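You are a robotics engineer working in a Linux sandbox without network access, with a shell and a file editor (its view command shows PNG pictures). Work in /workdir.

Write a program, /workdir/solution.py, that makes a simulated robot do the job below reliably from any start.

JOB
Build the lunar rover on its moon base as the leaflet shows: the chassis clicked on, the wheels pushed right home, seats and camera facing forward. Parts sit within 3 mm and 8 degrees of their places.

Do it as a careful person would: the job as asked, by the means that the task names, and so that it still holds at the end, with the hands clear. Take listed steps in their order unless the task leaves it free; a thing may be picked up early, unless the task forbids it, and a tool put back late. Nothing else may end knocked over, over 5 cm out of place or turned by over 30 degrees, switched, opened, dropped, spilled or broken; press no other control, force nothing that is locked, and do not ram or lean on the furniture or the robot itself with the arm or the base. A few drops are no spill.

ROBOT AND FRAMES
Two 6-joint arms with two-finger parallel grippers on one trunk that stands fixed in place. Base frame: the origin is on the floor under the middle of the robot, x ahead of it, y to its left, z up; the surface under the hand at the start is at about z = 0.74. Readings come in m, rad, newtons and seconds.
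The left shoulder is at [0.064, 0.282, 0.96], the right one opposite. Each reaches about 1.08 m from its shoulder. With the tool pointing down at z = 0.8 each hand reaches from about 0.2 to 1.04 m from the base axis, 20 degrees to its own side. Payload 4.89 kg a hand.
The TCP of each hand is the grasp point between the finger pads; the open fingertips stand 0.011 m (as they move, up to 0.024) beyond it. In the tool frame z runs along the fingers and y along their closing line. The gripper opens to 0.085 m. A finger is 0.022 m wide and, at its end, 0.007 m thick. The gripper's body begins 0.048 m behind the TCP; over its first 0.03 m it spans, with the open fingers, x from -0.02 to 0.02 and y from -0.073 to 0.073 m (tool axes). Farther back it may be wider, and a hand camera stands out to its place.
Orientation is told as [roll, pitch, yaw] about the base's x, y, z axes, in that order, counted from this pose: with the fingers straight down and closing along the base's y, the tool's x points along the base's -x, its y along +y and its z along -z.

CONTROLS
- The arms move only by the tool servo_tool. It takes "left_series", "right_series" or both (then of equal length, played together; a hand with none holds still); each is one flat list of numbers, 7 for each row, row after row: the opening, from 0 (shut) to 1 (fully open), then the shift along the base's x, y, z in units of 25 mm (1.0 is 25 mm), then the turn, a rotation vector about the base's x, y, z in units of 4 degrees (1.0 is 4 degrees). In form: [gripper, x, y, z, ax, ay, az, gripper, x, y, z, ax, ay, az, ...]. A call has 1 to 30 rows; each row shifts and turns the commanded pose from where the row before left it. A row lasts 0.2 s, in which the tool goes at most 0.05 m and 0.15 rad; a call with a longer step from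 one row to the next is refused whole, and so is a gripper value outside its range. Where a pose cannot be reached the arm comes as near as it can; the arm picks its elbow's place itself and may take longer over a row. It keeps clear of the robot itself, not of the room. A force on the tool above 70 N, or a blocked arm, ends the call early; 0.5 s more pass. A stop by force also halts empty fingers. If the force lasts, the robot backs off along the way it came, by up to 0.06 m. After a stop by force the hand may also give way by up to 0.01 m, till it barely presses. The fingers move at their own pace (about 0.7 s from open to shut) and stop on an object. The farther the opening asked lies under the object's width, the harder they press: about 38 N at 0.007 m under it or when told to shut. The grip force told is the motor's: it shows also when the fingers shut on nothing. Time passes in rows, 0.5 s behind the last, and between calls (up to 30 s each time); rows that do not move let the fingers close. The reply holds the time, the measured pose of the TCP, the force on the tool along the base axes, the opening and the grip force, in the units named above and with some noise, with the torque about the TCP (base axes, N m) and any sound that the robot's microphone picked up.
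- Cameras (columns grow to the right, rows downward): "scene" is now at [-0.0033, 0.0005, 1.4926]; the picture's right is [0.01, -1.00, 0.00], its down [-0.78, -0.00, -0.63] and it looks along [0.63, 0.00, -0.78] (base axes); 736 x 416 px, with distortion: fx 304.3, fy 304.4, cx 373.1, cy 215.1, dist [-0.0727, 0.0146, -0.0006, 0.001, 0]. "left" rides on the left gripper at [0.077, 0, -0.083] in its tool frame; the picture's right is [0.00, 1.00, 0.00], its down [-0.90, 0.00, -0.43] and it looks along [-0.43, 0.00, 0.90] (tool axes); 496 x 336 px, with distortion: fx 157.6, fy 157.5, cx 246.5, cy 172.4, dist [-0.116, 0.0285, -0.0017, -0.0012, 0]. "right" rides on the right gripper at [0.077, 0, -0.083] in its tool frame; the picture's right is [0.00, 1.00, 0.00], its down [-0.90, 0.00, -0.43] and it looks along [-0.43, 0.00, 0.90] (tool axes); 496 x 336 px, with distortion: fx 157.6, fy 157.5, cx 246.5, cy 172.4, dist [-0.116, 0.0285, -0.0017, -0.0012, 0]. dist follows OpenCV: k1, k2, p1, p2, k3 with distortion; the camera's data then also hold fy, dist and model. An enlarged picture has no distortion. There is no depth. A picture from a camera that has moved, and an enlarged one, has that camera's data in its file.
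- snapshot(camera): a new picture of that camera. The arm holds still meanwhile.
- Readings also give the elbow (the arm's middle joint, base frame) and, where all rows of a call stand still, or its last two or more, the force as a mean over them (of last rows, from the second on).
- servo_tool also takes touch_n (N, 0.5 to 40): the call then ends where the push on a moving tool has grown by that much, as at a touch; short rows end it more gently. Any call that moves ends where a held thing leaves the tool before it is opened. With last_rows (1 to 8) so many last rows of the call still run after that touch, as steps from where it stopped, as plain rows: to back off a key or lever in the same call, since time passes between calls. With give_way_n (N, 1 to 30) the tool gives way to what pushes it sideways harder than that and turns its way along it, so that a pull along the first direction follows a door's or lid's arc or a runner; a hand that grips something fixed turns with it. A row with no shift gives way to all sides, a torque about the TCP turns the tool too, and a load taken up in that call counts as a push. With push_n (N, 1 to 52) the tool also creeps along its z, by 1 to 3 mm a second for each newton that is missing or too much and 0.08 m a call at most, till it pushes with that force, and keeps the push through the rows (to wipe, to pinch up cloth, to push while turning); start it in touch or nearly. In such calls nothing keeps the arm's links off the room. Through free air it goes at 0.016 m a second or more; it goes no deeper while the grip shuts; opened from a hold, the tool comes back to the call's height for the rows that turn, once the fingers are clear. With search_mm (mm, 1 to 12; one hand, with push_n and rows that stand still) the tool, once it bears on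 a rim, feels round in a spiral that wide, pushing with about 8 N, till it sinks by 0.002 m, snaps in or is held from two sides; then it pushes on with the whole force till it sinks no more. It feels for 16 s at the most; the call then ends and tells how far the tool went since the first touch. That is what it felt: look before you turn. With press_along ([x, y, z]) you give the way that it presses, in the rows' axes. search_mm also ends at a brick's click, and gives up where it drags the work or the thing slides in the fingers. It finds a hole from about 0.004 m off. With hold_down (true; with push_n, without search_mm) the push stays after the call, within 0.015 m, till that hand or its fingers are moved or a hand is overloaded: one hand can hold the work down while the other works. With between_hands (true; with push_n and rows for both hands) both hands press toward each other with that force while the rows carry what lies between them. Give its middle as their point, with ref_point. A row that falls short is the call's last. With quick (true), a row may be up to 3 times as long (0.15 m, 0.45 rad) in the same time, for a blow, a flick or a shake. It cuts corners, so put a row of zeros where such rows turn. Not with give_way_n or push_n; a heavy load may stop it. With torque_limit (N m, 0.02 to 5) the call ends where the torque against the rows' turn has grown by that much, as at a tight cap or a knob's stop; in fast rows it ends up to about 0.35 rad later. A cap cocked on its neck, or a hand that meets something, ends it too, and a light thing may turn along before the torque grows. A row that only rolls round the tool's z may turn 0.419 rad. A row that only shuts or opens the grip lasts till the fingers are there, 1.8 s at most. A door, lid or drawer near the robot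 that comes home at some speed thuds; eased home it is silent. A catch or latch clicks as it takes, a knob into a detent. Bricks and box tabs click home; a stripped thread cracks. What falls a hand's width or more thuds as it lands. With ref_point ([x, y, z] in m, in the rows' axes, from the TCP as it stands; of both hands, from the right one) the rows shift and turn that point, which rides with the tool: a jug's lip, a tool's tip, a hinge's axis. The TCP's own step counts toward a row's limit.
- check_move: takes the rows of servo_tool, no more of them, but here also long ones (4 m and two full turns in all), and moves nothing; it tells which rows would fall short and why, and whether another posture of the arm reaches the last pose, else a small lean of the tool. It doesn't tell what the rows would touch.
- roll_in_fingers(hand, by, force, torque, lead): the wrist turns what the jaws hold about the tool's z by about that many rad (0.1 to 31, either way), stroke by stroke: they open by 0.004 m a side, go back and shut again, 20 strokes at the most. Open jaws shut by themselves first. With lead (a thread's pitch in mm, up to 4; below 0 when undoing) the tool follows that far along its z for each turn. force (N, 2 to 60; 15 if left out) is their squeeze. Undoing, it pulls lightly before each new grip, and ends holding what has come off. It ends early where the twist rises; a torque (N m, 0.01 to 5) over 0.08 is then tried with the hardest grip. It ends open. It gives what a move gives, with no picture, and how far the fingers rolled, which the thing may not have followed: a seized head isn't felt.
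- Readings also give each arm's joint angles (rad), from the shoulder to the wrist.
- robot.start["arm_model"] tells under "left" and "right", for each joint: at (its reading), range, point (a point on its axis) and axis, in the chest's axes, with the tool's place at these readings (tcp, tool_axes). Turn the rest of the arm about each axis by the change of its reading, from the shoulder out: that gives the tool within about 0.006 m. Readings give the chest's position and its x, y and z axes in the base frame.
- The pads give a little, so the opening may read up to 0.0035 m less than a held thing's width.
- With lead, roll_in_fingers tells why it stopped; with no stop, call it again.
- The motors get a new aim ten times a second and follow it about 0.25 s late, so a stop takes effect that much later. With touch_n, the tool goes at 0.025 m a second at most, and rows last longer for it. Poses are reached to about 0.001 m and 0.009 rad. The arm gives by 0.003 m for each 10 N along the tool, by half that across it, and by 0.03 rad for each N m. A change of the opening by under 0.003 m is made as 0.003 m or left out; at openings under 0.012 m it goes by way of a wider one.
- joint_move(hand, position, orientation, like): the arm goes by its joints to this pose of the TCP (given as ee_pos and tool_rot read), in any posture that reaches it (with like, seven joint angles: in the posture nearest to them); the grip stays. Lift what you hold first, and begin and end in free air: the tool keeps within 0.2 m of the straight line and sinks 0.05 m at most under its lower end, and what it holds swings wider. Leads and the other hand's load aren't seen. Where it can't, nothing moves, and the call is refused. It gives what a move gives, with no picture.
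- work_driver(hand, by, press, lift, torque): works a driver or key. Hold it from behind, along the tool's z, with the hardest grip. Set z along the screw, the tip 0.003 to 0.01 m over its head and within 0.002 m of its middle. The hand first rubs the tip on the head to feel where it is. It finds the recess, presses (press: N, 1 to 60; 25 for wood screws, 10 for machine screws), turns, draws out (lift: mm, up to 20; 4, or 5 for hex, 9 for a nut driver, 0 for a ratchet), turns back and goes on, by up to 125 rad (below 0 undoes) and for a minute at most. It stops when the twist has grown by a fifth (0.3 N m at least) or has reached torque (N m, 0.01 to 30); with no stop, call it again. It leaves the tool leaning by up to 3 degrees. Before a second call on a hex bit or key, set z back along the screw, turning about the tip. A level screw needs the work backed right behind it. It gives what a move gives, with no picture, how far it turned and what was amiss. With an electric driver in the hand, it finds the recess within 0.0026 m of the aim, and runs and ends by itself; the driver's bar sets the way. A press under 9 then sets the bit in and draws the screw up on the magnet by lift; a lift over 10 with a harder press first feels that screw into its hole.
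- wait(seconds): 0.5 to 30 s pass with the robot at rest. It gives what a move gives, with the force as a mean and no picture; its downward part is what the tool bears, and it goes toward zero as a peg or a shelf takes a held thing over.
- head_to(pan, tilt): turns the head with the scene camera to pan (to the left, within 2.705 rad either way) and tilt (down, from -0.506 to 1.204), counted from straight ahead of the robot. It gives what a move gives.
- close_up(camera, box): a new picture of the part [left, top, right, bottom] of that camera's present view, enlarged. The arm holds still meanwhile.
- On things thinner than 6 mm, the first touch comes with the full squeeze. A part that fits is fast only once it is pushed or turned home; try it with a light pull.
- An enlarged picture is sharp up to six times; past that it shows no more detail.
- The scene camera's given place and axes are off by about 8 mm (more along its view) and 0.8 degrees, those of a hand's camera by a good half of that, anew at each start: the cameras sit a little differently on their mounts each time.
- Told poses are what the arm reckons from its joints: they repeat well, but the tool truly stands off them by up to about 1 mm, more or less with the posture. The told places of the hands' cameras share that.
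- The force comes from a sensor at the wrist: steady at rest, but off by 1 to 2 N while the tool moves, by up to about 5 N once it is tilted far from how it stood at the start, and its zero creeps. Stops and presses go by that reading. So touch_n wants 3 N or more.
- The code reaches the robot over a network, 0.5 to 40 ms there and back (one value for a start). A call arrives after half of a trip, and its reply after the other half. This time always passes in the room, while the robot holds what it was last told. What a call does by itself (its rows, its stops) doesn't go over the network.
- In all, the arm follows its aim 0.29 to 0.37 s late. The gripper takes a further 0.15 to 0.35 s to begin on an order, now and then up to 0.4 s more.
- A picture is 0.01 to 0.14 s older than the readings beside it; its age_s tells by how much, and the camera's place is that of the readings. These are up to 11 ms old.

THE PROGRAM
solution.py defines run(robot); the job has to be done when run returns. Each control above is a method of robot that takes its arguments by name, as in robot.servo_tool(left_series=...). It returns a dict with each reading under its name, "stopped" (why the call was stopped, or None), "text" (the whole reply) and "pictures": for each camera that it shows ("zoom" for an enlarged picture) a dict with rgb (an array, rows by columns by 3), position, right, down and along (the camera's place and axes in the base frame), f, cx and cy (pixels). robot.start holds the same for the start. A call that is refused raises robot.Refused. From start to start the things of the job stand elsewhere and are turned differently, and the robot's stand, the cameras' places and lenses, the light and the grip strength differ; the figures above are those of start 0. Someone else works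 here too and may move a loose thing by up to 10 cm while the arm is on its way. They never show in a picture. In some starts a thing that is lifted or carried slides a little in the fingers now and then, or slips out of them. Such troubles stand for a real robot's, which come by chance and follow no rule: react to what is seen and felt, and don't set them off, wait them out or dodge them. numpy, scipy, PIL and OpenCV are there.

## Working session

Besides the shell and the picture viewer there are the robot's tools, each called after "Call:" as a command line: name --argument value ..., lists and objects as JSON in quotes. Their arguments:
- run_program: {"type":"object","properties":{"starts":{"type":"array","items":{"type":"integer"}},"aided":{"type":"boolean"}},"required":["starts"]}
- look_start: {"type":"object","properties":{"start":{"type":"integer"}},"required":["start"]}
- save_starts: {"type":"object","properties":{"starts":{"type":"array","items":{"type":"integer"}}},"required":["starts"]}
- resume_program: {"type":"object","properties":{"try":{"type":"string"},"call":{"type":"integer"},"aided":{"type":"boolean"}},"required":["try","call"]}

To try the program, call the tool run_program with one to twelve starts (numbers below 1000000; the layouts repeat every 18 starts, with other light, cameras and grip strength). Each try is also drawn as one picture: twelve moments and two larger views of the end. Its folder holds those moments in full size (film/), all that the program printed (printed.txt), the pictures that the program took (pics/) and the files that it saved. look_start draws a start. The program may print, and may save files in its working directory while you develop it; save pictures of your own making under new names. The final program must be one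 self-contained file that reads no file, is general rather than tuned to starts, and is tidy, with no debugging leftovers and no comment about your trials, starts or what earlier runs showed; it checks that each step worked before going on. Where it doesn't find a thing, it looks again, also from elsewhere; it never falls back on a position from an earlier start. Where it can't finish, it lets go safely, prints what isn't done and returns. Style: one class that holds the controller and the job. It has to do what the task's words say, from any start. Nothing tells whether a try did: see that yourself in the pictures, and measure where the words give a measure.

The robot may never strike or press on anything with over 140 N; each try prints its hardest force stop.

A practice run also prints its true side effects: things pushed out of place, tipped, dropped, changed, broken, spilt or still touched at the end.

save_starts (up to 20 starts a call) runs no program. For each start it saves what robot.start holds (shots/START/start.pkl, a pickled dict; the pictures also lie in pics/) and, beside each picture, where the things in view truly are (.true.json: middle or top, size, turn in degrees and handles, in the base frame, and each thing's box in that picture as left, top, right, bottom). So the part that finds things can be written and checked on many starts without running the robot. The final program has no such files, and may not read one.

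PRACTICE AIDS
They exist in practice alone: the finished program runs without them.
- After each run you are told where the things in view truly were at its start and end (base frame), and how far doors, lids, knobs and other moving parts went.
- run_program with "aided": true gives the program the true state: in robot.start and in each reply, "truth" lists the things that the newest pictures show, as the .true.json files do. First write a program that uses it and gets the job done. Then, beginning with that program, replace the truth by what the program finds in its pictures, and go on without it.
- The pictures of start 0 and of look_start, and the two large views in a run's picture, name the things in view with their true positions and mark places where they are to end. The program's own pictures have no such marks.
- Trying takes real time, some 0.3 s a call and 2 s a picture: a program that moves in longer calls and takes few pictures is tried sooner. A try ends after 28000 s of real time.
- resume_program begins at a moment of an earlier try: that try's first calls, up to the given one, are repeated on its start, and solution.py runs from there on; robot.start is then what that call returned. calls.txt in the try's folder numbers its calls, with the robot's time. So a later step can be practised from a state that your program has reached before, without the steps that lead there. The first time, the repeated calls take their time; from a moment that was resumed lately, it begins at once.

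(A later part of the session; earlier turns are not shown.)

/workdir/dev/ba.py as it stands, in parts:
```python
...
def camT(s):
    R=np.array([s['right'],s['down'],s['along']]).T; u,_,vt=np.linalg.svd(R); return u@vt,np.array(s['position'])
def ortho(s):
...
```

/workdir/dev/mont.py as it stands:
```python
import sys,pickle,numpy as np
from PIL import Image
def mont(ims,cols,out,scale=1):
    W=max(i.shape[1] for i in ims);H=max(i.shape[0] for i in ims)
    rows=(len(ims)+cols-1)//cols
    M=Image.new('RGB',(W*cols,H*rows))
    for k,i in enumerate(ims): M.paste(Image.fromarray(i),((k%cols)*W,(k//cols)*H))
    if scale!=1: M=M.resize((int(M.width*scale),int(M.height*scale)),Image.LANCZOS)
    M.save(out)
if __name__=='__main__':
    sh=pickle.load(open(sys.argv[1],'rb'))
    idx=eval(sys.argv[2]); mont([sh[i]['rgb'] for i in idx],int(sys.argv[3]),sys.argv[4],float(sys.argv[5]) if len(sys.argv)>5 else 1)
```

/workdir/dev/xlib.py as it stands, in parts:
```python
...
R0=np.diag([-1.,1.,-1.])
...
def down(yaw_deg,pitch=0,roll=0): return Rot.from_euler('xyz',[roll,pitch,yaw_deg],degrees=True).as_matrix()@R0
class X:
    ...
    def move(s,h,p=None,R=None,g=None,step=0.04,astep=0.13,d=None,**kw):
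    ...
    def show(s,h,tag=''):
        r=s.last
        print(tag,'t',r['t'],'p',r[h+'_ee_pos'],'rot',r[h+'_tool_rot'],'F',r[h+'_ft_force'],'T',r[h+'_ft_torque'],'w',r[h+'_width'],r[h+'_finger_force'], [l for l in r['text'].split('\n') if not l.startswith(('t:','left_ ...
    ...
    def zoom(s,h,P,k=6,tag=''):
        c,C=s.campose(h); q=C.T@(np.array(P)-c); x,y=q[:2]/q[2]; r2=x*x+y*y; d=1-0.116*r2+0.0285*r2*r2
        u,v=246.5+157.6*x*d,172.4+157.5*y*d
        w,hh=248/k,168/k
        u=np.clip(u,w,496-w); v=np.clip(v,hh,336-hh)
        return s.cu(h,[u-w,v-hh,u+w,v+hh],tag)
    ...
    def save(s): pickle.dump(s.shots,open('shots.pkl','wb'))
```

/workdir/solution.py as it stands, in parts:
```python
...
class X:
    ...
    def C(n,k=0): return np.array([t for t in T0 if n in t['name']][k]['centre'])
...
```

View /tmp/a.png

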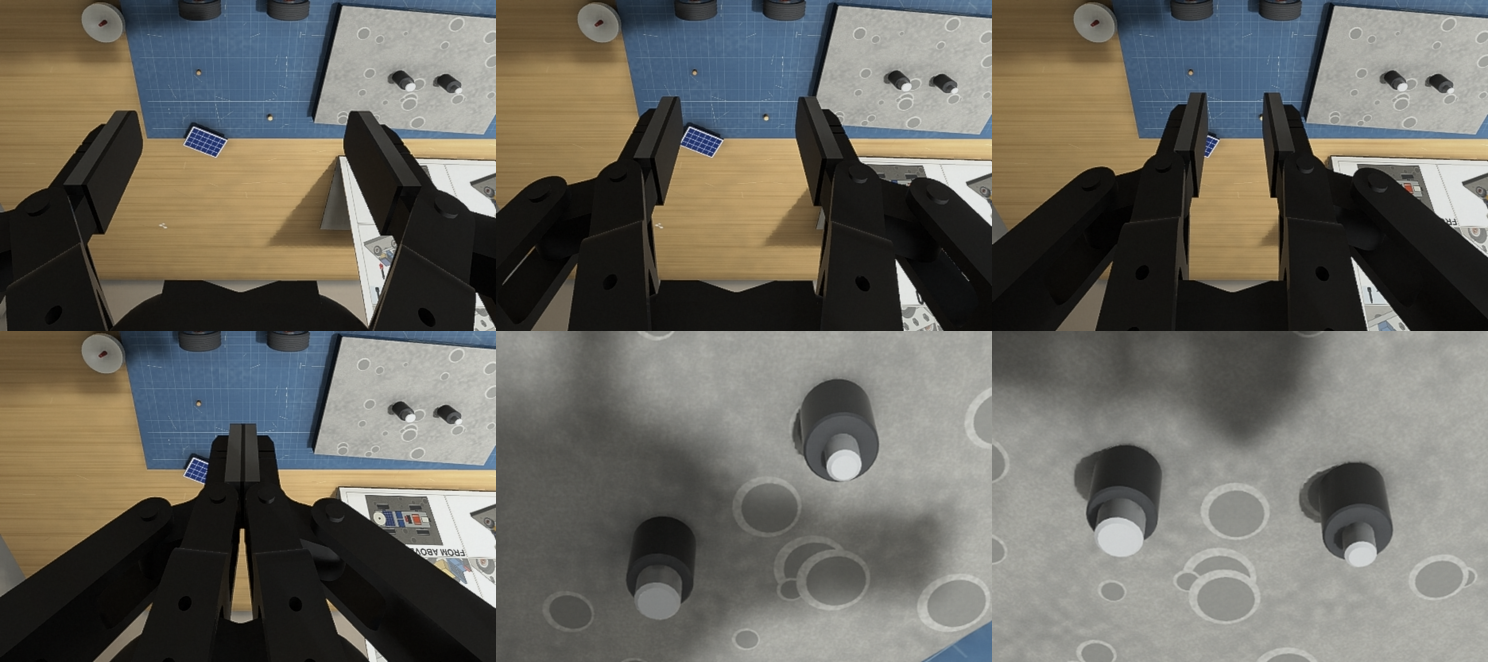

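```bash
cd /workdir; cat > dev/core.py <<'EOF'
import itertools
from types import SimpleNamespace as Record

import cv2
import numpy as np
from scipy.spatial.transform import Rotation

MM = 0.001
EX, EY, EZ = np.eye(3)


# ---------------------------------------------------------------- poses

def unit(v):
    return v / (np.linalg.norm(v, axis=-1, keepdims=True) + 1e-12)


def turn(vector):
    return Rotation.from_rotvec(vector).as_matrix()


def pose(rot=np.eye(3), at=(0, 0, 0)):
    rot, at = np.asarray(rot, float), np.asarray(at, float)
    out = np.zeros(np.broadcast_shapes(rot.shape[:-2], at.shape[:-1]) + (4, 4))
    out[..., :3, :3], out[..., :3, 3], out[..., 3, 3] = rot, at, 1
    return out


def shift(*at):
    return pose(at=at if len(at) == 3 else at[0])


def inv(p):
    return np.linalg.inv(p)


def carry(p, points):
    """The points, given in the frame of the pose(s) p, in the outer frame."""
    return points @ np.swapaxes(p[..., :3, :3], -1, -2) + p[..., None, :3, 3]


def angle(a, b):
    return np.degrees(np.arccos(np.clip(np.sum(unit(a) * unit(b), -1), -1, 1)))


# ---------------------------------------------------------------- shapes (given in mm)

def box(x, y, z, paint, bevel=0.0):
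    return Record(form="box", span=np.array([x, y, z], float) * MM, paint=paint, bevel=bevel * MM)


def drum(axis, centre, span, radius, paint):
    """A cylinder or cone along an axis; centre holds its other two coordinates."""
    foot = np.insert(np.array(centre, float), axis, 0) * MM
    return Record(form="drum", axis=axis, foot=foot, span=np.array(span, float) * MM,
                  radius=np.resize(np.array(radius, float), 2) * MM, paint=paint)


def steps(a, b, gap):
    """The middles of the equal pieces, about gap long, of the way from a to b."""
    count = max(1, round(np.linalg.norm(np.subtract(b, a)) / gap))
    return a + np.multiply.outer((np.arange(count) + 0.5) / count, np.subtract(b, a))


def ring(solid, count):
    """Radial and tangent directions round a drum."""
    u, v = np.roll(np.eye(3), -solid.axis - 1, 0)[:2]
    t = (np.arange(count)[:, None] + 0.5) * 2 * np.pi / count
    return u * np.cos(t) + v * np.sin(t), v * np.cos(t) - u * np.sin(t)


def planes(solid):
    """Outward normals and offsets of the planes that bound a solid."""
    if solid.form == "box":
        return np.r_[-np.eye(3), np.eye(3)], np.r_[-solid.span[:, 0], solid.span[:, 1]]
    along, radial = np.eye(3)[solid.axis], ring(solid, 12)[0]
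    side = unit(radial - along * np.diff(solid.radius) / np.diff(solid.span))
    rim = solid.foot + along * solid.span[0] + radial * solid.radius[0]
    return np.r_[side, [-along, along]], np.r_[np.sum(side * rim, 1), -solid.span[0], solid.span[1]]


def solid_edges(solid, gap):
    """Rows of: point, tangent, the two faces' normals, rounding radius, side (for a drum's limbs)."""
    if solid.form == "box":
        inner = solid.span + [solid.bevel, -solid.bevel]
        for k, i, j in itertools.product(range(3), (0, 1), (0, 1)):
            a, b = (k + 1) % 3, (k + 2) % 3
            ends = np.zeros((2, 3))
            ends[:, k], ends[:, a], ends[:, b] = inner[k], inner[a, i], inner[b, j]
            for p in steps(*ends, gap):
                yield *p, *np.eye(3)[k], *np.eye(3)[a] * (2 * i - 1), *np.eye(3)[b] * (2 * j - 1), solid.bevel, 0
        return
    along = np.eye(3)[solid.axis]
    slope = (np.diff(solid.radius) / np.diff(solid.span))[0]
    for i in (0, 1):
        for radial, tangent in zip(*ring(solid, max(8, round(2 * np.pi * solid.radius[i] / gap)))):
            p = solid.foot + along * solid.span[i] + radial * solid.radius[i]
            yield *p, *tangent, *along * (2 * i - 1), *unit(radial - along * slope), 0, 0
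    if abs(slope) < 0.3:
        for h, side in itertools.product(steps(*solid.span, gap), (-1, 1)):
            yield *(solid.foot + along * h), *along, *np.zeros(6), np.interp(h, solid.span, solid.radius), side


def solid_skin(solid, gap):
    """Rows of: a point of the surface, its normal."""
    if solid.form == "box":
        for k, i in itertools.product(range(3), (0, 1)):
            grid = [solid.span[a, i:i + 1] if a == k else steps(*solid.span[a], gap) for a in range(3)]
            for p in itertools.product(*grid):
                yield *p, *np.eye(3)[k] * (2 * i - 1)
        return
    along = np.eye(3)[solid.axis]
    slope = (np.diff(solid.radius) / np.diff(solid.span))[0]
    rings = [(h, np.interp(h, solid.span, solid.radius), None) for h in steps(*solid.span, gap / np.hypot(1, slope))]
    rings += [(solid.span[i], r, along * (2 * i - 1)) for i in (0, 1) for r in steps(0, solid.radius[i], gap)]
    for h, r, normal in rings:
        for radial in ring(solid, max(3, round(2 * np.pi * r / gap)))[0]:
            yield *(solid.foot + along * h + radial * r), *(unit(radial - along * slope) if normal is None else normal)


def inside(hulls, points, margin=0.0):
    return np.any([(points @ n.T < d + margin).all(-1) for n, d in hulls], 0)


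def shape(solids, lines=(), gap=2.0, **facts):
    """A thing's model: its solids, and samples of its edges and its surface.

    lines are printed borders: (start, end, the face's normal).
    """
    gap *= MM
    hulls = [planes(s) for s in solids]
    edges, owner, skin, paint = [], [], [], []
    for k, solid in enumerate(solids):
        others = [h for h in hulls if h is not hulls[k]] or [(np.zeros((1, 3)), np.full(1, -1.0))]
        rows = np.array(list(solid_edges(solid, gap)))
        corner = rows[:, :3] + (rows[:, 6:9] + rows[:, 9:12]) * rows[:, 12:13]
        first, second = rows[:, 6:9] * 0.3 * MM, rows[:, 9:12] * 0.3 * MM
        a, b, both = (inside(others, corner + d) for d in (first - second, second - first, first + second))
        rows = rows[(rows[:, 13] != 0) | ~((a & b) | ((a | b) & ~both))]
        edges += list(rows)
        owner += [k] * len(rows)
        rows = np.array(list(solid_skin(solid, 2 * gap)))
        rows = rows[~inside(others, rows[:, :3] + rows[:, 3:] * 0.3 * MM)]
        skin += list(rows)
        paint += [solid.paint] * len(rows)
    for start, end, normal in lines:
        for p in steps(np.multiply(start, MM), np.multiply(end, MM), gap):
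            edges.append((*p, *unit(np.subtract(end, start)), *normal, *normal, 0, 0))
            owner.append(-1)
    edges, skin = np.array(edges), np.array(skin)
    points = np.r_[skin[:, :3], edges[edges[:, 13] == 0, :3]]
    return Record(solids=solids, hulls=hulls, point=edges[:, :3], tangent=edges[:, 3:6], face_a=edges[:, 6:9],
                  face_b=edges[:, 9:12], rounding=edges[:, 12], limb=edges[:, 13], owner=np.array(owner),
                  skin=skin[:, :3], skin_normal=skin[:, 3:], skin_paint=np.array(paint), points=points,
                  middle=(points.min(0) + points.max(0)) / 2, **facts)


def shaded(hulls, points, eye, margin, owner=None):
    """Which points have one of the solids, grown by margin, between them and the eye."""
    hidden = np.zeros(points.shape[:-1], bool)
    for k, (normal, offset) in enumerate(hulls):
        here = points @ normal.T - (offset + margin)
        there = eye @ normal.T - (offset + margin)
        t = here / (here - there + 1e-12)
        enter = np.where(here > 0, np.where(there > 0, 2, t), 0).max(-1)
        leave = np.where(there > 0, t, 1).min(-1)
        hidden |= (enter < leave) & (True if owner is None else owner != k)
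    return hidden


def outline(model, eye):
    """The edge samples as seen from the eye(s) (model's frame): their places, and weights (0: unseen)."""
    eye = eye[..., None, :]
    sight = unit(eye - model.point)
    a, b = np.sum(model.face_a * sight, -1), np.sum(model.face_b * sight, -1)
    middle = unit(model.face_a + model.face_b)
    side = unit(np.cross(model.tangent, sight))
    side *= np.where(model.limb != 0, model.limb, np.sign(np.sum(side * middle, -1)))[..., None]
    contour = a * b <= 0
    points = model.point + model.rounding[:, None] * np.where(contour[..., None], side, middle)
    crease = 0.5 * np.clip((np.minimum(a, b) - 0.08) / 0.15, 0, 1)
    weight = np.where(contour, 1.0, crease) * np.sqrt(1.001 - np.sum(model.tangent * sight, -1) ** 2)
    return points, weight * ~shaded(model.hulls, points, eye, -0.25 * MM, model.owner)


# ---------------------------------------------------------------- pictures

def as_view(picture, mount=np.eye(4)):
    """An undistorted picture with its camera's pose, as told and as corrected by the mount."""
    u, _, vt = np.linalg.svd(np.array([picture[k] for k in ("right", "down", "along")], float).T)
    told = pose(u @ vt, picture["position"])
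    return Record(rgb=picture["rgb"], f=picture["f"], centre=np.array([picture["cx"], picture["cy"]]),
                  told=told, camera=told @ mount, levels={}, screens=[])


def project(view, points):
    q = (points - view.camera[:3, 3]) @ view.camera[:3, :3]
    return q[..., :2] / np.maximum(q[..., 2:], 0.01) * view.f + view.centre, q


def sample(image, uv):
    flat = uv.reshape(-1, 2).astype(np.float32)
    rows = np.resize(flat, (-(-len(flat) // 1024), 1024, 2))
    out = cv2.remap(image, rows, None, cv2.INTER_LINEAR).reshape((-1,) + image.shape[2:])
    return out[:len(flat)].reshape(uv.shape[:-1] + image.shape[2:])


def level(view, point, grain):
    """The view at about this many metres to a pixel at the point, with its gradients' tensor."""
    native = project(view, point)[1][2] / view.f
    scale = 2 ** (max(0, round(2 * np.log2(max(grain / native, 0.1)))) / 2)
    if scale not in view.levels:
        image = view.rgb.astype(np.float32)
        if scale > 1:
            image = cv2.resize(image, None, fx=1 / scale, fy=1 / scale, interpolation=cv2.INTER_AREA)
        smooth = cv2.GaussianBlur(image, (0, 0), 0.9 if scale == 1 else 0.6)
        gx, gy = (cv2.Scharr(smooth, cv2.CV_32F, dx, 1 - dx) / 32 for dx in (1, 0))
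        tensor = np.dstack([(gx * gx).mean(2), (gx * gy).mean(2), (gy * gy).mean(2), smooth.mean(2)])
        view.levels[scale] = Record(image=image, tensor=tensor, f=view.f / scale,
                                    centre=(view.centre + 0.5) / scale - 0.5)
    return Record(**vars(view.levels[scale]), camera=view.camera, screens=view.screens)


def edge_strength(tensor, normal):
    """The gradient across an edge with this normal, and how surely (0 to 1) such an edge is there."""
    nx, ny = normal[..., 0], normal[..., 1]
    across = np.maximum(tensor[..., 0] * nx * nx + 2 * tensor[..., 1] * nx * ny + tensor[..., 2] * ny * ny, 0)
    aligned = across / (tensor[..., 0] + tensor[..., 2] + 1e-3)
    floor = (0.9 + 0.018 * tensor[..., 3]) ** 2
    return np.sqrt(across), across / (across + floor) * aligned ** 4


def match_edges(model, poses, view, reach):
    """For the model at each pose, looks for the picture's edges within reach pixels of its own.

    Gives for each sample: the miss (pixels), how sure it is, the sample's weight, its place, and
    the miss's gradient by that place.
    """
    eye = view.camera[:3, 3]
    points, weight = outline(model, carry(inv(poses), eye[None])[:, 0])
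    points = carry(poses, points)
    for hulls, at in view.screens:
        back = inv(at)
        weight = weight * ~shaded(hulls, carry(back, points), carry(back, eye[None]), 1.2 * MM)
    uv, q = project(view, points)
    tangent = model.tangent @ np.swapaxes(poses[:, :3, :3], 1, 2) @ view.camera[:3, :3]
    along = unit(tangent[..., :2] * q[..., 2:] - q[..., :2] * tangent[..., 2:])
    normal = np.stack([-along[..., 1], along[..., 0]], -1)
    weight = weight * ((uv > 3) & (uv < np.array(view.tensor.shape[1::-1]) - 4)).all(-1)
    seen = weight > 0
    offsets = np.arange(-np.ceil(reach) - 1, np.ceil(reach) + 2)
    miss, sure = np.zeros(weight.shape), np.zeros(weight.shape)
    if seen.any():
        n = normal[seen][:, None]
        slope, strength = edge_strength(sample(view.tensor, uv[seen][:, None] + offsets[:, None] * n), n)
        before, here, after = slope[:, :-2], slope[:, 1:-1], slope[:, 2:]
        peak = (here >= before) & (here > after)
        where = offsets[1:-1] + peak * 0.5 * (after - before) / np.maximum(2 * here - before - after, 1e-6)
        strength = strength[:, 1:-1] * peak
        liking = strength * np.sqrt(here / (here.max(1, keepdims=True) + 1e-6)) * np.exp(-(where / reach) ** 2)
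        best = np.arange(len(here)), liking.argmax(1)
        miss[seen], sure[seen] = where[best], strength[best]
    inward = -np.sum(normal * q[..., :2], -1, keepdims=True) / q[..., 2:]
    gradient = np.concatenate([normal, inward], -1) * (view.f / q[..., 2:]) @ view.camera[:3, :3].T
    return Record(miss=miss, sure=sure, weight=weight, points=points, gradient=gradient, uv=uv)


def trust(found, reach):
    return found.weight * found.sure / (1 + (found.miss / (0.35 * reach)) ** 2) ** 2


def fit(model, poses, views, grains, free=np.ones(6), rounds=3):
    """Draws each pose onto the edges in the views, from coarse to fine grain (m to a pixel).

    free weighs how freely it may shift along and turn about x, y and z.
    """
    poses = np.array(poses, float).reshape(-1, 4, 4)
    size = np.linalg.norm(model.points - model.middle, axis=1).mean()
    damping = np.diag(np.r_[1, 1, 1, [size ** 2] * 3] / np.maximum(free, 1e-9))
    for grain in grains:
        levels = [level(v, carry(poses, model.middle[None]).mean((0, 1)), grain) for v in views]
        for reach in np.geomspace(5, 2.5, rounds):
            pivot = carry(poses, model.middle[None])
            found = [match_edges(model, poses, v, reach) for v in levels]
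            f = Record(**{k: np.concatenate([getattr(m, k) for m in found], 1) for k in vars(found[0])})
            rows = np.concatenate([f.gradient, np.cross(f.points - pivot, f.gradient)], -1)
            stiffness = 0.05 * np.mean(f.gradient ** 2) * damping
            step, miss = np.zeros((len(poses), 6, 1)), f.miss
            for spread in (2.0, 1.0, 1.0):
                weighted = np.swapaxes(rows * trust(f, reach * spread)[..., None], 1, 2)
                step = np.linalg.solve(weighted @ rows + stiffness, weighted @ miss[..., None])
                f.miss = miss - (rows @ step)[..., 0]
            poses = shift(pivot[:, 0] + step[:, :3, 0]) @ pose(turn(step[:, 3:, 0])) @ shift(-pivot[:, 0]) @ poses
    return poses


def support(model, poses, views, grain):
    """For each pose, the share of its visible edges that the views show in their place."""
    poses = np.reshape(poses, (-1, 4, 4))
    hits = total = 0
    for view in views:
        f = match_edges(model, poses, level(view, carry(poses, model.middle[None]).mean((0, 1)), grain), 2.0)
        hits = hits + np.sum(f.weight * np.minimum(1, 1.3 * f.sure) * np.exp(-(f.miss / 1.3) ** 2), 1)
        total = total + f.weight.sum(1)
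    return hits / (total + 1)
EOF
cat > dev/viz.py <<'EOF'
import numpy as np,cv2
from mont import mont
def draw(C,view,items,scale=1,crop=None):
    im=cv2.resize(np.ascontiguousarray(view.rgb),None,fx=scale,fy=scale,interpolation=cv2.INTER_CUBIC)
    for model,T in items:
        f=C.match_edges(model,T[None],C.level(view,T[:3,3],0),2.5)
        for uv,w,s,m in zip(f.uv[0],f.weight[0],f.sure[0],f.miss[0]):
            if w>0:
                p=((uv+0.5)*scale-0.5)*16
                cv2.circle(im,(int(p[0]),int(p[1])),14,(0,255,0) if s>0.4 and abs(m)<1.5 else (255,0,255),-1,cv2.LINE_AA,4)
    if crop:
        c=C.project(view,C.carry(T,model.middle[None])[0])[0]*scale
        im=cv2.getRectSubPix(im,(crop,crop),(float(c[0]),float(c[1])))
    return im
EOF
cat > dev/geo.py <<'EOF'
import sys,pickle,numpy as np
import core as C
from core import *
from viz import *
np.set_printoptions(precision=2,suppress=True,linewidth=170)
sh=pickle.load(open('../runs/005_start0/shots.pkl','rb'))
M={'right':pose(turn(np.array([-8.8,-1.8,-5.2])*1e-3),np.array([.46,.55,4.6])*1e-3),'left':pose(turn(np.array([-4.7,3.1,-10.4])*1e-3),np.array([.3,-.55,-6])*1e-3)}
def peg(x,y,z,p): return box((x-p.px,x+p.px),(y-p.py,y+p.py),(z,z+p.ph),'dark')
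G={
'seat':(dict(x0=-12,x1=12,y=12.5,h=13,bx=7,H=39),lambda p:shape([box((p.x0,p.x1),(-p.y,p.y),(0,p.h),'b',.3),box((p.bx,p.x1),(-p.y,p.y),(p.h,p.H),'b',1)]),[.558,.384,.748],127,['x0']),
'console':(dict(x=7,y=15,H=30,bx=15,by=10,b0=23,b1=28),lambda p:shape([box((-p.x,p.x),(-p.y,p.y),(0,p.H),'b',.3),box((p.x,p.bx),(-p.by,p.by),(p.b0,p.b1),'b',1)]),[.57,.319,.748],-88,[]),
'camera':(dict(x=8,y=9,h=20,x0=-14,x1=10,hy=10,H=38,r=6,lz=29,lx=-23),lambda p:shape([box((-p.x,p.x),(-p.y,p.y),(0,p.h),'b',.3),box((p.x0,p.x1),(-p.hy,p.hy),(p.h,p.H),'b',1.5),drum(0,(0,p.lz),(p.lx,p.x0),p.r,'b')]),[.562,.217,.748],-78,[]),
'chest':(dict(x=13,y=18,H=20,s0=10,s1=13),lambda p:shape([box((-p.x,p.x),(-p.y,p.y),(0,p.H),'b',.3)],[((-p.x,s*y,p.H),(p.x,s*y,p.H),EZ) for s in(-1,1) for y in(p.s0,p.s1)]+[((k*p.x,s*y,0),(k*p.x,s*y,p.H),k*EX) for s in(-1,1) for k in(-1,1) for y in(p.s0,p.s1)]),[.635,.412,.745],-170,[]),
'battery':(dict(x=16,y=19,H=20,px=3,py=6,ph=10),lambda p:shape([box((-p.x,p.x),(-p.y,p.y),(0,p.H),'b',.3),peg(0,0,p.H,p)]),[.488,-.002,.748],-49,[]),
'roof':(dict(x=20,y=28,h=10),lambda p:shape([box((-p.x,p.x),(-p.y,p.y),(p.h,14),'b'),box((-8,8),(-12,12),(0,p.h),'b')]),[.767,-.307,.748],-28,[]),
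'mast':(dict(R=10,h=16,r=6,H=62,t=3.5,T=71),lambda p:shape([drum(2,(0,0),(0,p.h),p.R,'g'),drum(2,(0,0),(p.h,p.H),p.r,'g'),drum(2,(0,0),(p.H,p.T),p.t,'g')]),[.453,-.314,.748],7,[]),
'dish':(dict(R=24,R0=24,h=12,r=8),lambda p:shape([drum(2,(0,0),(0,p.h),p.r,'g'),drum(2,(0,0),(p.h,20),(p.R0,p.R),'g'),drum(2,(0,0),(20,30),(2.6,2),'g')]),[.579,-.418,.740],7,[]),
'wheel':(dict(R=24,w=8,R1=22.5,W=9,r=17.5,hub=7.5,hole=3.5),lambda p:shape([drum(1,(0,0),(-p.w,p.w),p.R,'g'),drum(1,(0,0),(-p.W,-p.w),(p.R1,p.R),'g'),drum(1,(0,0),(p.w,p.W),(p.R,p.R1),'g')]+[drum(1,(0,0),(-p.W-.01,p.W+.01),r,'g') for r in()]),[.497,-.198,.772],-90,['r','hub','hole']),
'chassis':(dict(x=100,y=28,H=14,px=3,py=6,ph=10,x1=-86,x2=-55,x3=-26,x4=10,sy=14,x5=52,x6=88,r=4,a1=-60,a2=66,az=7,ar=3.5,ay=52.5,cy=34,cr=5),lambda p:shape([box((-p.x,p.x),(-p.y,p.y),(0,p.H),'g',.3)]+[peg(x,y,p.H,p) for x,y in[(p.x1,0),(p.x2,0),(p.x3,0),(p.x4,p.sy),(p.x4,-p.sy),(p.x5,0)]]+[drum(2,(p.x6,0),(p.H,p.H+p.ph),p.r,'g')]+[drum(1,(a,p.az),sorted((s*y0,s*y1)),r,'g') for a in(p.a1,p.a2) for s in(-1,1) for y0,y1,r in[(p.y,p.cy,p.cr),(p.cy,p.ay,p.ar)]]),[.672,.27,.748],-87,[]),
'base':(dict(x=125,y=85,H=20,x1=-28,x2=28,R=9,h=38,r1=4,r2=6,T=48),lambda p:shape([box((-p.x,p.x),(-p.y,p.y),(0,p.H),'g')]+[d for x,r in[(p.x1,p.r1),(p.x2,p.r2)] for d in[drum(2,(x,0),(p.H,p.h),p.R,'g'),drum(2,(x,0),(p.h,p.T-1),r,'g'),drum(2,(x,0),(p.T-1,p.T),(r,r-1),'g')]]),[.651,-.018,.748],-95,[]),
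}
def measure(name,V,par,mk,T,fixed,fixz=True,gr=(1.6e-3,.8e-3,.4e-3)):
    T=fit(mk(Record(**par)),T,V,gr)[0]
    keys=[k for k in par if k not in fixed]
    for it,(grain,reach) in enumerate([(.8e-3,5)]*2+[(.4e-3,5)]*3+[(0,4)]*3+[(0,2.5)]*3):
        m=mk(Record(**par)); A=[];b=[];w=[]
        ms=[]
        for k in keys:
            m2=mk(Record(**{**par,k:par[k]+1e-3}))
            if len(m2.point)!=len(m.point): m2=mk(Record(**{**par,k:par[k]-1e-3})); ms.append((m2,-1e-3))
            else: ms.append((m2,1e-3))
        for v in V:
            f=match_edges(m,T[None],level(v,T[:3,3],grain),reach); eye=carry(inv(T),v.camera[None,:3,3])
            ok=f.weight[0]>0; p0=outline(m,eye)[0][0]
            cols=[np.sum(((outline(m2,eye)[0][0]-p0)/e)@T[:3,:3].T*f.gradient[0],1) if len(m2.point)==len(m.point) else np.zeros(len(p0)) for m2,e in ms]
            A.append(np.c_[f.gradient[0]*1e-3,np.cross(f.points[0]-T[:3,3],f.gradient[0])*1e-2,np.array(cols).T][ok]);b.append(f.miss[0][ok]);w.append(trust(f,reach*1.5)[0][ok])
        A=np.concatenate(A);b=np.concatenate(b);w=np.concatenate(w)
        x=np.linalg.solve((A.T*w)@A+np.eye(A.shape[1])*3,(A.T*w)@b)
        T=pose(turn(x[3:6]*1e-2)@T[:3,:3],T[:3,3]+x[:3]*1e-3)
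        for k,d in zip(keys,x[6:]): par[k]+=d
    print(name,{k:round(float(v),2) for k,v in par.items()},'\n   pos',T[:3,3]*1e3,'rpy',Rotation.from_matrix(T[:3,:3]).as_euler('xyz',degrees=True),'sup',support(m,T,V,.4e-3))
    return m,T
if __name__=='__main__':
  ims=[]
  for name in sys.argv[1:] or G:
    par,mk,at,yaw,fixed=G[name]
    V=[as_view(s,M[s['cam']]) for s in sh if s['tag']==name or (name,s['tag'])==('base','posts')]
    T=pose(turn([0,0,np.radians(yaw)]),at)
    if name=='chest': T=pose(turn([-.26,0,0])@T[:3,:3],at)
    m,T=measure(name,V,par,mk,T,fixed)
    ims+=[draw(C,v,[(m,T)],1,300) for v in (V[1],V[3] if name!='chassis' else V[10],V[4])]
  mont(ims,6,'/tmp/a.png')
EOF
cd dev; time python3 geo.py
```

```text
seat {'x0': -12.0, 'x1': 11.63, 'y': 12.24, 'h': 12.49, 'bx': 6.5, 'H': 40.09} 
   pos [558.44 384.72 747.53] rpy [  0.09   0.81 126.31] sup [0.64]
console {'x': 6.93, 'y': 14.38, 'H': 29.85, 'bx': 14.32, 'by': 9.8, 'b0': 24.94, 'b1': 29.22} 
   pos [570.19 319.55 748.44] rpy [ -0.11   0.37 -88.05] sup [0.66]
camera {'x': 6.84, 'y': 10.57, 'h': 22.41, 'x0': -14.01, 'x1': 10.48, 'hy': 9.97, 'H': 37.84, 'r': 6.19, 'lz': 30.03, 'lx': -22.61} 
   pos [562.24 216.77 748.47] rpy [ -0.42  -0.08 -77.86] sup [0.6]
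chest {'x': 12.98, 'y': 18.01, 'H': 20.04, 's0': 10.47, 's1': 13.54} 
   pos [635.64 411.78 745.44] rpy [  14.39   -1.77 -170.48] sup [0.7]
battery {'x': 15.59, 'y': 18.6, 'H': 22.13, 'px': 2.92, 'py': 5.94, 'ph': 9.58} 
   pos [488.32  -1.46 748.13] rpy [  0.11  -0.07 -49.03] sup [0.61]
roof {'x': 19.52, 'y': 27.77, 'h': 13.79} 
   pos [ 766.81 -306.57  748.14] rpy [ -0.46   1.11 -27.91] sup [0.46]
mast {'R': 9.9, 'h': 14.06, 'r': 5.88, 'H': 62.31, 't': 3.44, 'T': 71.2} 
   pos [ 453.11 -313.56  748.08] rpy [  -0.17   -0.24 -119.82] sup [0.58]
dish {'R': 24.03, 'R0': 23.63, 'h': 11.44, 'r': 8.0} 
   pos [ 579.15 -417.84  745.39] rpy [ 0.16  0.08 63.57] sup [0.64]
wheel {'R': 23.08, 'w': 8.92, 'R1': 22.36, 'W': 8.96, 'r': 17.5, 'hub': 7.5, 'hole': 3.5} 
   pos [ 497.12 -198.17  771.67] rpy [ -0.53 -23.26 -90.79] sup [0.4]
chassis {'x': 99.89, 'y': 27.75, 'H': 12.18, 'px': 2.93, 'py': 5.86, 'ph': 7.07, 'x1': -86.02, 'x2': -55.03, 'x3': -25.91, 'x4': 9.16, 'sy': 14.46, 'x5': 52.16, 'x6': 88.14, 'r': 3.81, 'a1': -60.38, 'a2': 64.48, 'az': 5.22, 'ar': 2.95, 'ay': 52.2, 'cy': 33.6, 'cr': 4.68} 
   pos [672.28 270.56 748.14] rpy [  0.35  -0.1  -86.63] sup [0.68]
base {'x': 124.56, 'y': 84.6, 'H': 19.0, 'x1': -30.14, 'x2': 29.79, 'R': 8.66, 'h': 39.15, 'r1': 4.17, 'r2': 6.14, 'T': 47.03} 
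   pos [651.13 -17.54 749.11] rpy [ -0.01  -0.03 -94.3 ] sup [0.83]
real	0m58.625s
user	0m58.189s
sys	0m0.672s
```

View /tmp/a.png

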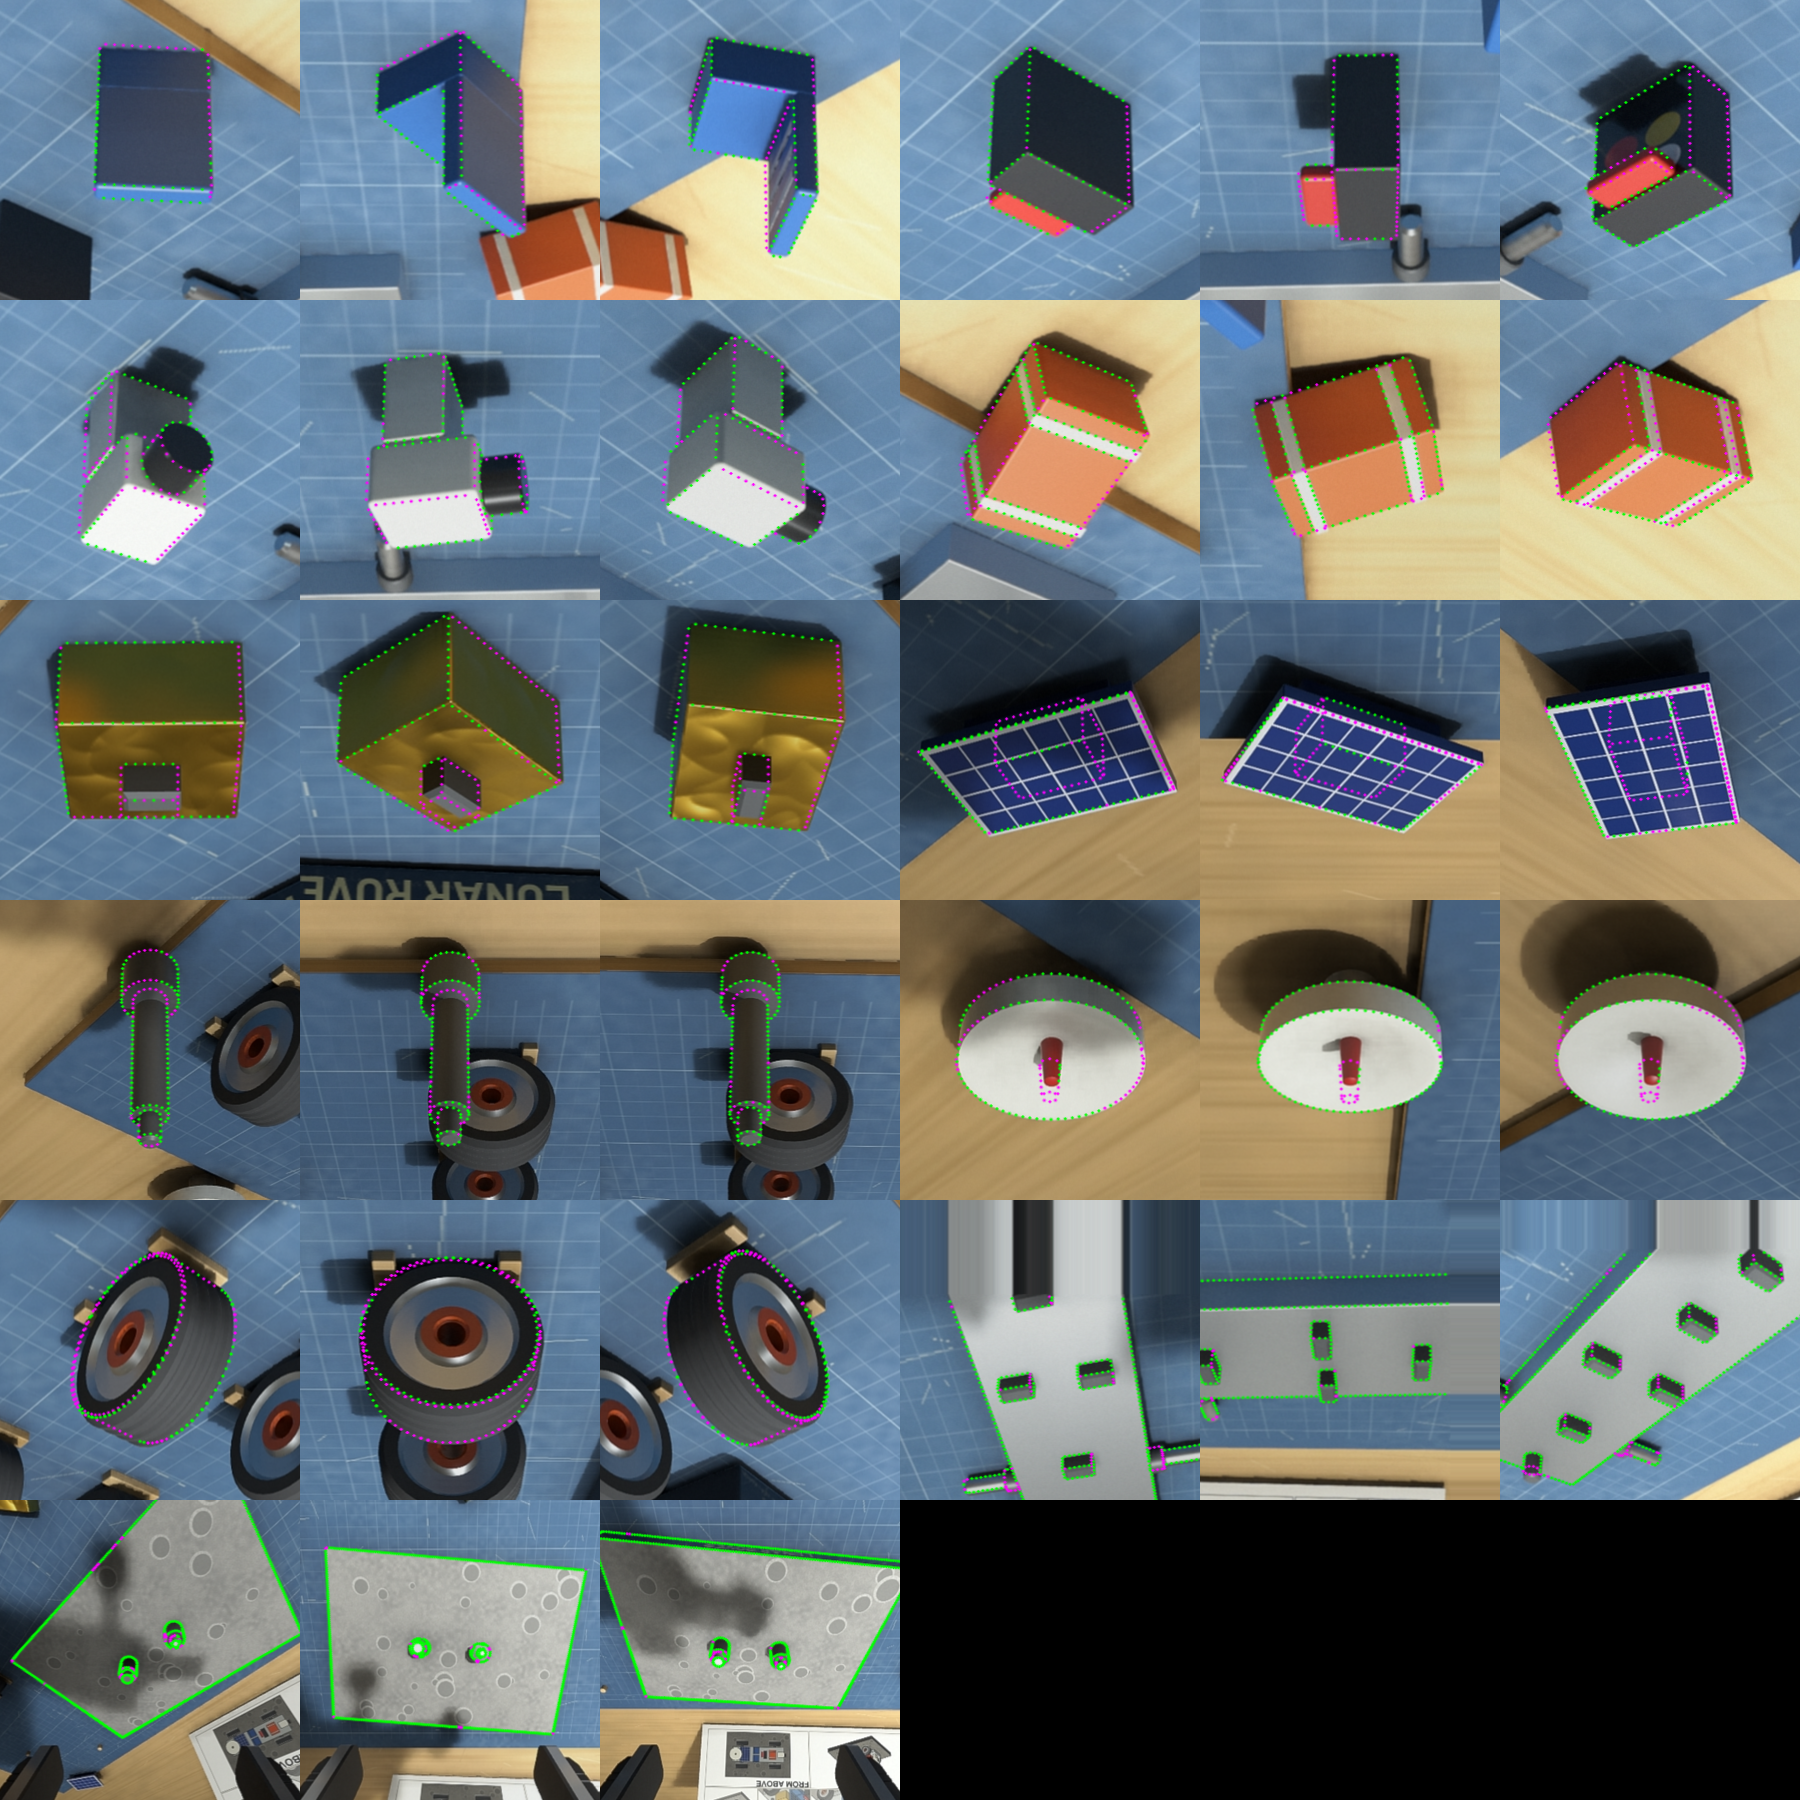

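```bash
cd /workdir; cat >> dev/xlib.py <<'EOF'
def ext(w): return 0.011+np.sqrt(0.0567**2-(w/2-0.0055)**2)-0.043
def fine(x,h,p,R,n=3,verbose=False):
    x.move(h,p,R)
    for i in range(n):
        q,Q=x.pose(h); e=np.array(p)-q; a=Rot.from_matrix(R@Q.T).as_rotvec()
        if verbose: print('  err',np.round(e*1e3,2),np.round(a*1e3,1))
        if np.abs(e).max()<0.00025 and np.abs(a).max()<0.003: break
        x.move(h,p,R)
P0=dict(seat=([.5584,.3847,.748],126.3),seat2=([.497,.35,.748],-95),console=([.5702,.3195,.748],-88),camera=([.5622,.2168,.748],-77.9),chest=([.6356,.4118,.7454],-170.5),battery=([.4883,-.0015,.748],-49),roof=([.7668,-.3066,.748],-27.9),mast=([.4531,-.3136,.748],0),dish=([.5791,-.4178,.74],0),wheel=([.4971,-.1982,.7717],-90),chassis=([.6723,.2706,.748],-86.6),base=([.6511,-.0175,.748],-94.3))
def wrap(a): return (a+90)%180-90
def pick(x,h,p,yaw,w,tip,verbose=False):
    R=down(yaw); q=np.array(p)+[0,0,tip+ext(w)]
    x.move(h,q+[0,0,.09],R,g=min(1,(w+.018)/.085)); fine(x,h,q,R,verbose=verbose)
    x.move(h,g=0); x.show(h,'grip'); return q,R
EOF
cat dev/xlib.py - > solution.py <<'EOF'
def run(robot):
    x=X(robot)
    for n,h,w,tip,dy in [('seat','left',.025,.004,0),('console','left',.03,.012,0),('camera','left',.02,.02,0),('chassis','left',.056,.002,0),('battery','right',.038,.006,0),('roof','right',.056,.006,0),('mast','right',.012,.03,0),('dish','right',.048,.013,0),('wheel','right',.048,-.008,90)]:
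        o='right' if h=='left' else 'left'; sg=1 if h=='left' else -1
        p,yaw=P0[n]
        q,R=pick(x,h,p,wrap(yaw+dy),w,tip,True)
        x.move(h,d=[0,0,.12]); x.move(h); x.show(h,n)
        x.zoom(h,x.pose(h)[0]+np.array(p)-q+[0,0,.012],4 if n!='chassis' else 1.2,n)
        S=np.array([.55,0,1.05])
        x.move(o,[.55,-sg*.25,1.05],down(sg*90,-64))
        x.move(h,S,down(0))
        for roll,yaw2 in((0,0),(0,50),(-sg*45,0),(-sg*80,0)):
            x.move(h,S,down(yaw2,0,roll)); x.move(h)
            pp,RR=x.pose(h)
            x.zoom(o,pp+RR[:,2]*(ext(w)+tip-.012),6 if n!='chassis' else 3,n)
        x.move(h,S,down(0)); x.move(o,[.55,-sg*.35,1.05],down(0))
        x.move(h,q+[0,0,.08],R); fine(x,h,q+[0,0,.0003],R); x.move(h,g=min(1,(w+.018)/.085)); x.move(h,d=[0,0,.12])
    x.save()
EOF
```

```text
(no output)
```

Call:
run_program --starts '[0]' --aided true

```text
start 0: the program ran to its end; ended at 386 s after 282 calls; force stops 0; side effects: rv wheel0 broken; rv seat0 broken; rv dish broken; picture: runs/006_start0/film.png
truly, at the start (base frame, m): moon base middle [0.651, -0.018, 0.772], turned -95.0 degrees; rover wheel middle [0.497, -0.198, 0.772], turned -90.0 degrees; rover wheel middle [0.557, -0.198, 0.772], turned -90.0 degrees; rover wheel middle [0.497, -0.298, 0.772], turned -90.0 degrees; rover wheel middle [0.557, -0.298, 0.772], turned -90.0 degrees; rover seat middle [0.558, 0.384, 0.767], turned 127.0 degrees; rover seat middle [0.497, 0.35, 0.767], turned -95.0 degrees; control console middle [0.57, 0.315, 0.763], turned -88.0 degrees; sample chest middle [0.635, 0.414, 0.755], turned -170.0 degrees; rover camera middle [0.561, 0.223, 0.767], turned -78.0 degrees; battery block middle [0.488, -0.002, 0.763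], turned -49.0 degrees; solar roof middle [0.767, -0.307, 0.755], turned -28.0 degrees; aerial mast middle [0.453, -0.314, 0.784], turned 7.0 degrees; aerial dish middle [0.579, -0.418, 0.755], turned -30.0 degrees; rover chassis middle [0.672, 0.27, 0.76], turned -87.0 degrees; rover leaflet middle [0.915, 0.114, 0.873], turned -92.0 degrees
truly, at the end (base frame, m): moon base middle [0.651, -0.018, 0.772], turned -95.0 degrees; rover wheel middle [-8.402, 5.197, -60.0], turned -90.0 degrees; rover wheel middle [0.557, -0.198, 0.772], turned -90.0 degrees; rover wheel middle [0.497, -0.298, 0.772], turned -90.0 degrees; rover wheel middle [0.557, -0.298, 0.772], turned -90.0 degrees; rover seat middle [-8.403, 9.197, -59.981], turned 126.0 degrees; rover seat middle [0.497, 0.35, 0.767], turned -95.0 degrees; control console middle [0.57, 0.315, 0.763], turned -88.0 degrees; sample chest middle [0.635, 0.414, 0.755], turned -170.0 degrees; rover camera middle [0.56, 0.22, 0.767], turned -78.0 degrees; battery block middle [0.488, -0.002, 0.763], turned -49.0 degrees; solar roof middle [0.768, -0.306, 0.755], turned -28.0 degrees; aerial mast middle [0.405, -0.319, 0.747], turned -112.0 degrees; aerial dish middle [-8.406, 16.197, -59.985], turned -30.0 degrees; rover chassis middle [0.673, 0.269, 0.76], turned -87.0 degrees; rover board middle [0.612, 0.0, 0.748], turned -90.0 degrees
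 joints allow a turn about the tool's z of: [1.571, -4.538]"]
  err [-0.1   0.2   0.47] [-3.3  3.8  3.8]
  err [-0.5  -0.1  -0.93] [ 4.   6.1 -5.2]
  err [ 0.3  -0.4   0.27] [-3.8 -3.3  1.8]
grip t 180.1 p [0.488, -0.0023, 0.777] rot [-0.002, 0.003, -0.855] F [0.3, 0.5, 0.3] T [-0.11, 0.05, 0.01] w 0.038 38.0 ["right joints allow a turn about the tool's z of: [1.571, -4.363]"]
battery t 182.3 p [0.488, -0.0022, 0.8972] rot [-0.002, 0.003, -0.855] F [-0.1, 0.1, 0.0] T [-0.02, -0.03, -0.01] w 0.038 37.6 ["right joints allow a turn about the tool's z of: [1.571, -4.363]"]
  err [-0.1   0.1   0.14] [ 3.6  0.4 -2.9]
  err [0.   0.3  0.04] [-5.4  0.6 -2.9]
  err [ 0.   -1.1   0.04] [3.2 1.7 5.1]
grip t 222.0 p [0.7669, -0.3075, 0.7743] rot [0.002, -0.002, -0.483] F [0.3, 0.1, 0.5] T [-0.03, 0.04, 0.02] w 0.056 37.9 ["right joints allow a turn about the tool's z of: [2.618, -3.491]"]
roof t 224.2 p [0.7665, -0.3073, 0.8945] rot [0.002, -0.002, -0.483] F [0.4, 0.3, 0.1] T [-0.06, 0.06, -0.02] w 0.056 38.2 ["right joints allow a turn about the tool's z of: [2.618, -3.491]"]
  err [ 0.4  0.  -0.5] [ 2. -3. -5.]
  err [-0.5  0.4  0.6] [ 2. -2. -5.]
  err [ 0.4 -1.  -0.4] [ 3. -2.  3.]
grip t 265.9 p [0.4536, -0.314, 0.8027] rot [0.007, -0.005, -0.003] F [0.0, 0.0, 0.5] T [-0.01, -0.02, 0.01] w 0.012 37.8 ["right joints allow a turn about the tool's z of: [3.142, -2.967]"]
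mast t 268.1 p [0.453, -0.3141, 0.9227] rot [0.007, -0.005, -0.003] F [0.4, 0.2, 0.1] T [-0.03, 0.04, -0.01] w 0.012 37.7 ["right joints allow a turn about the tool's z of: [3.142, -2.967]"]
  err [ 0.2 -0.1  0.2] [1. 0. 0.]
grip t 305.7 p [0.5789, -0.4177, 0.7745] rot [-0.001, 0.0, 0.0] F [0.4, -0.2, 1.5] T [0.04, 0.07, 0.01] w 0.0145 37.9 ["right joints allow a turn about the tool's z of: [3.316, -2.793]", 'heard: crash']
dish t 307.8 p [0.5787, -0.4176, 0.8946] rot [-0.001, 0.0, 0.0] F [0.4, -0.1, 0.0] T [0.0, 0.04, 0.01] w 0.0145 37.3 ["right joints allow a turn about the tool's z of: [3.316, -2.793]"]
  err [-0.3  1.1 -0.4] [-5. -3.  3.]
  err [-0.1  0.2 -0.4] [ 3. -4. -5.]
  err [ 0.1 -1.   0.4] [4. 5. 4.]
grip t 350.1 p [0.497, -0.1987, 0.7851] rot [0.005, 0.003, 0.007] F [0.4, 0.0, 0.4] T [-0.01, 0.05, 0.03] w 0.0307 36.0 ["right joints allow a turn about the tool's z of: [2.793, -3.142]", 'heard: crash']
wheel t 353.0 p [0.497, -0.1987, 0.9054] rot [0.005, 0.003, 0.005] F [0.5, 0.0, 0.5] T [-0.04, 0.07, 0.0] w 0.0235 37.9 ["right joints allow a turn about the tool's z of: [2.793, -3.142]"]
```

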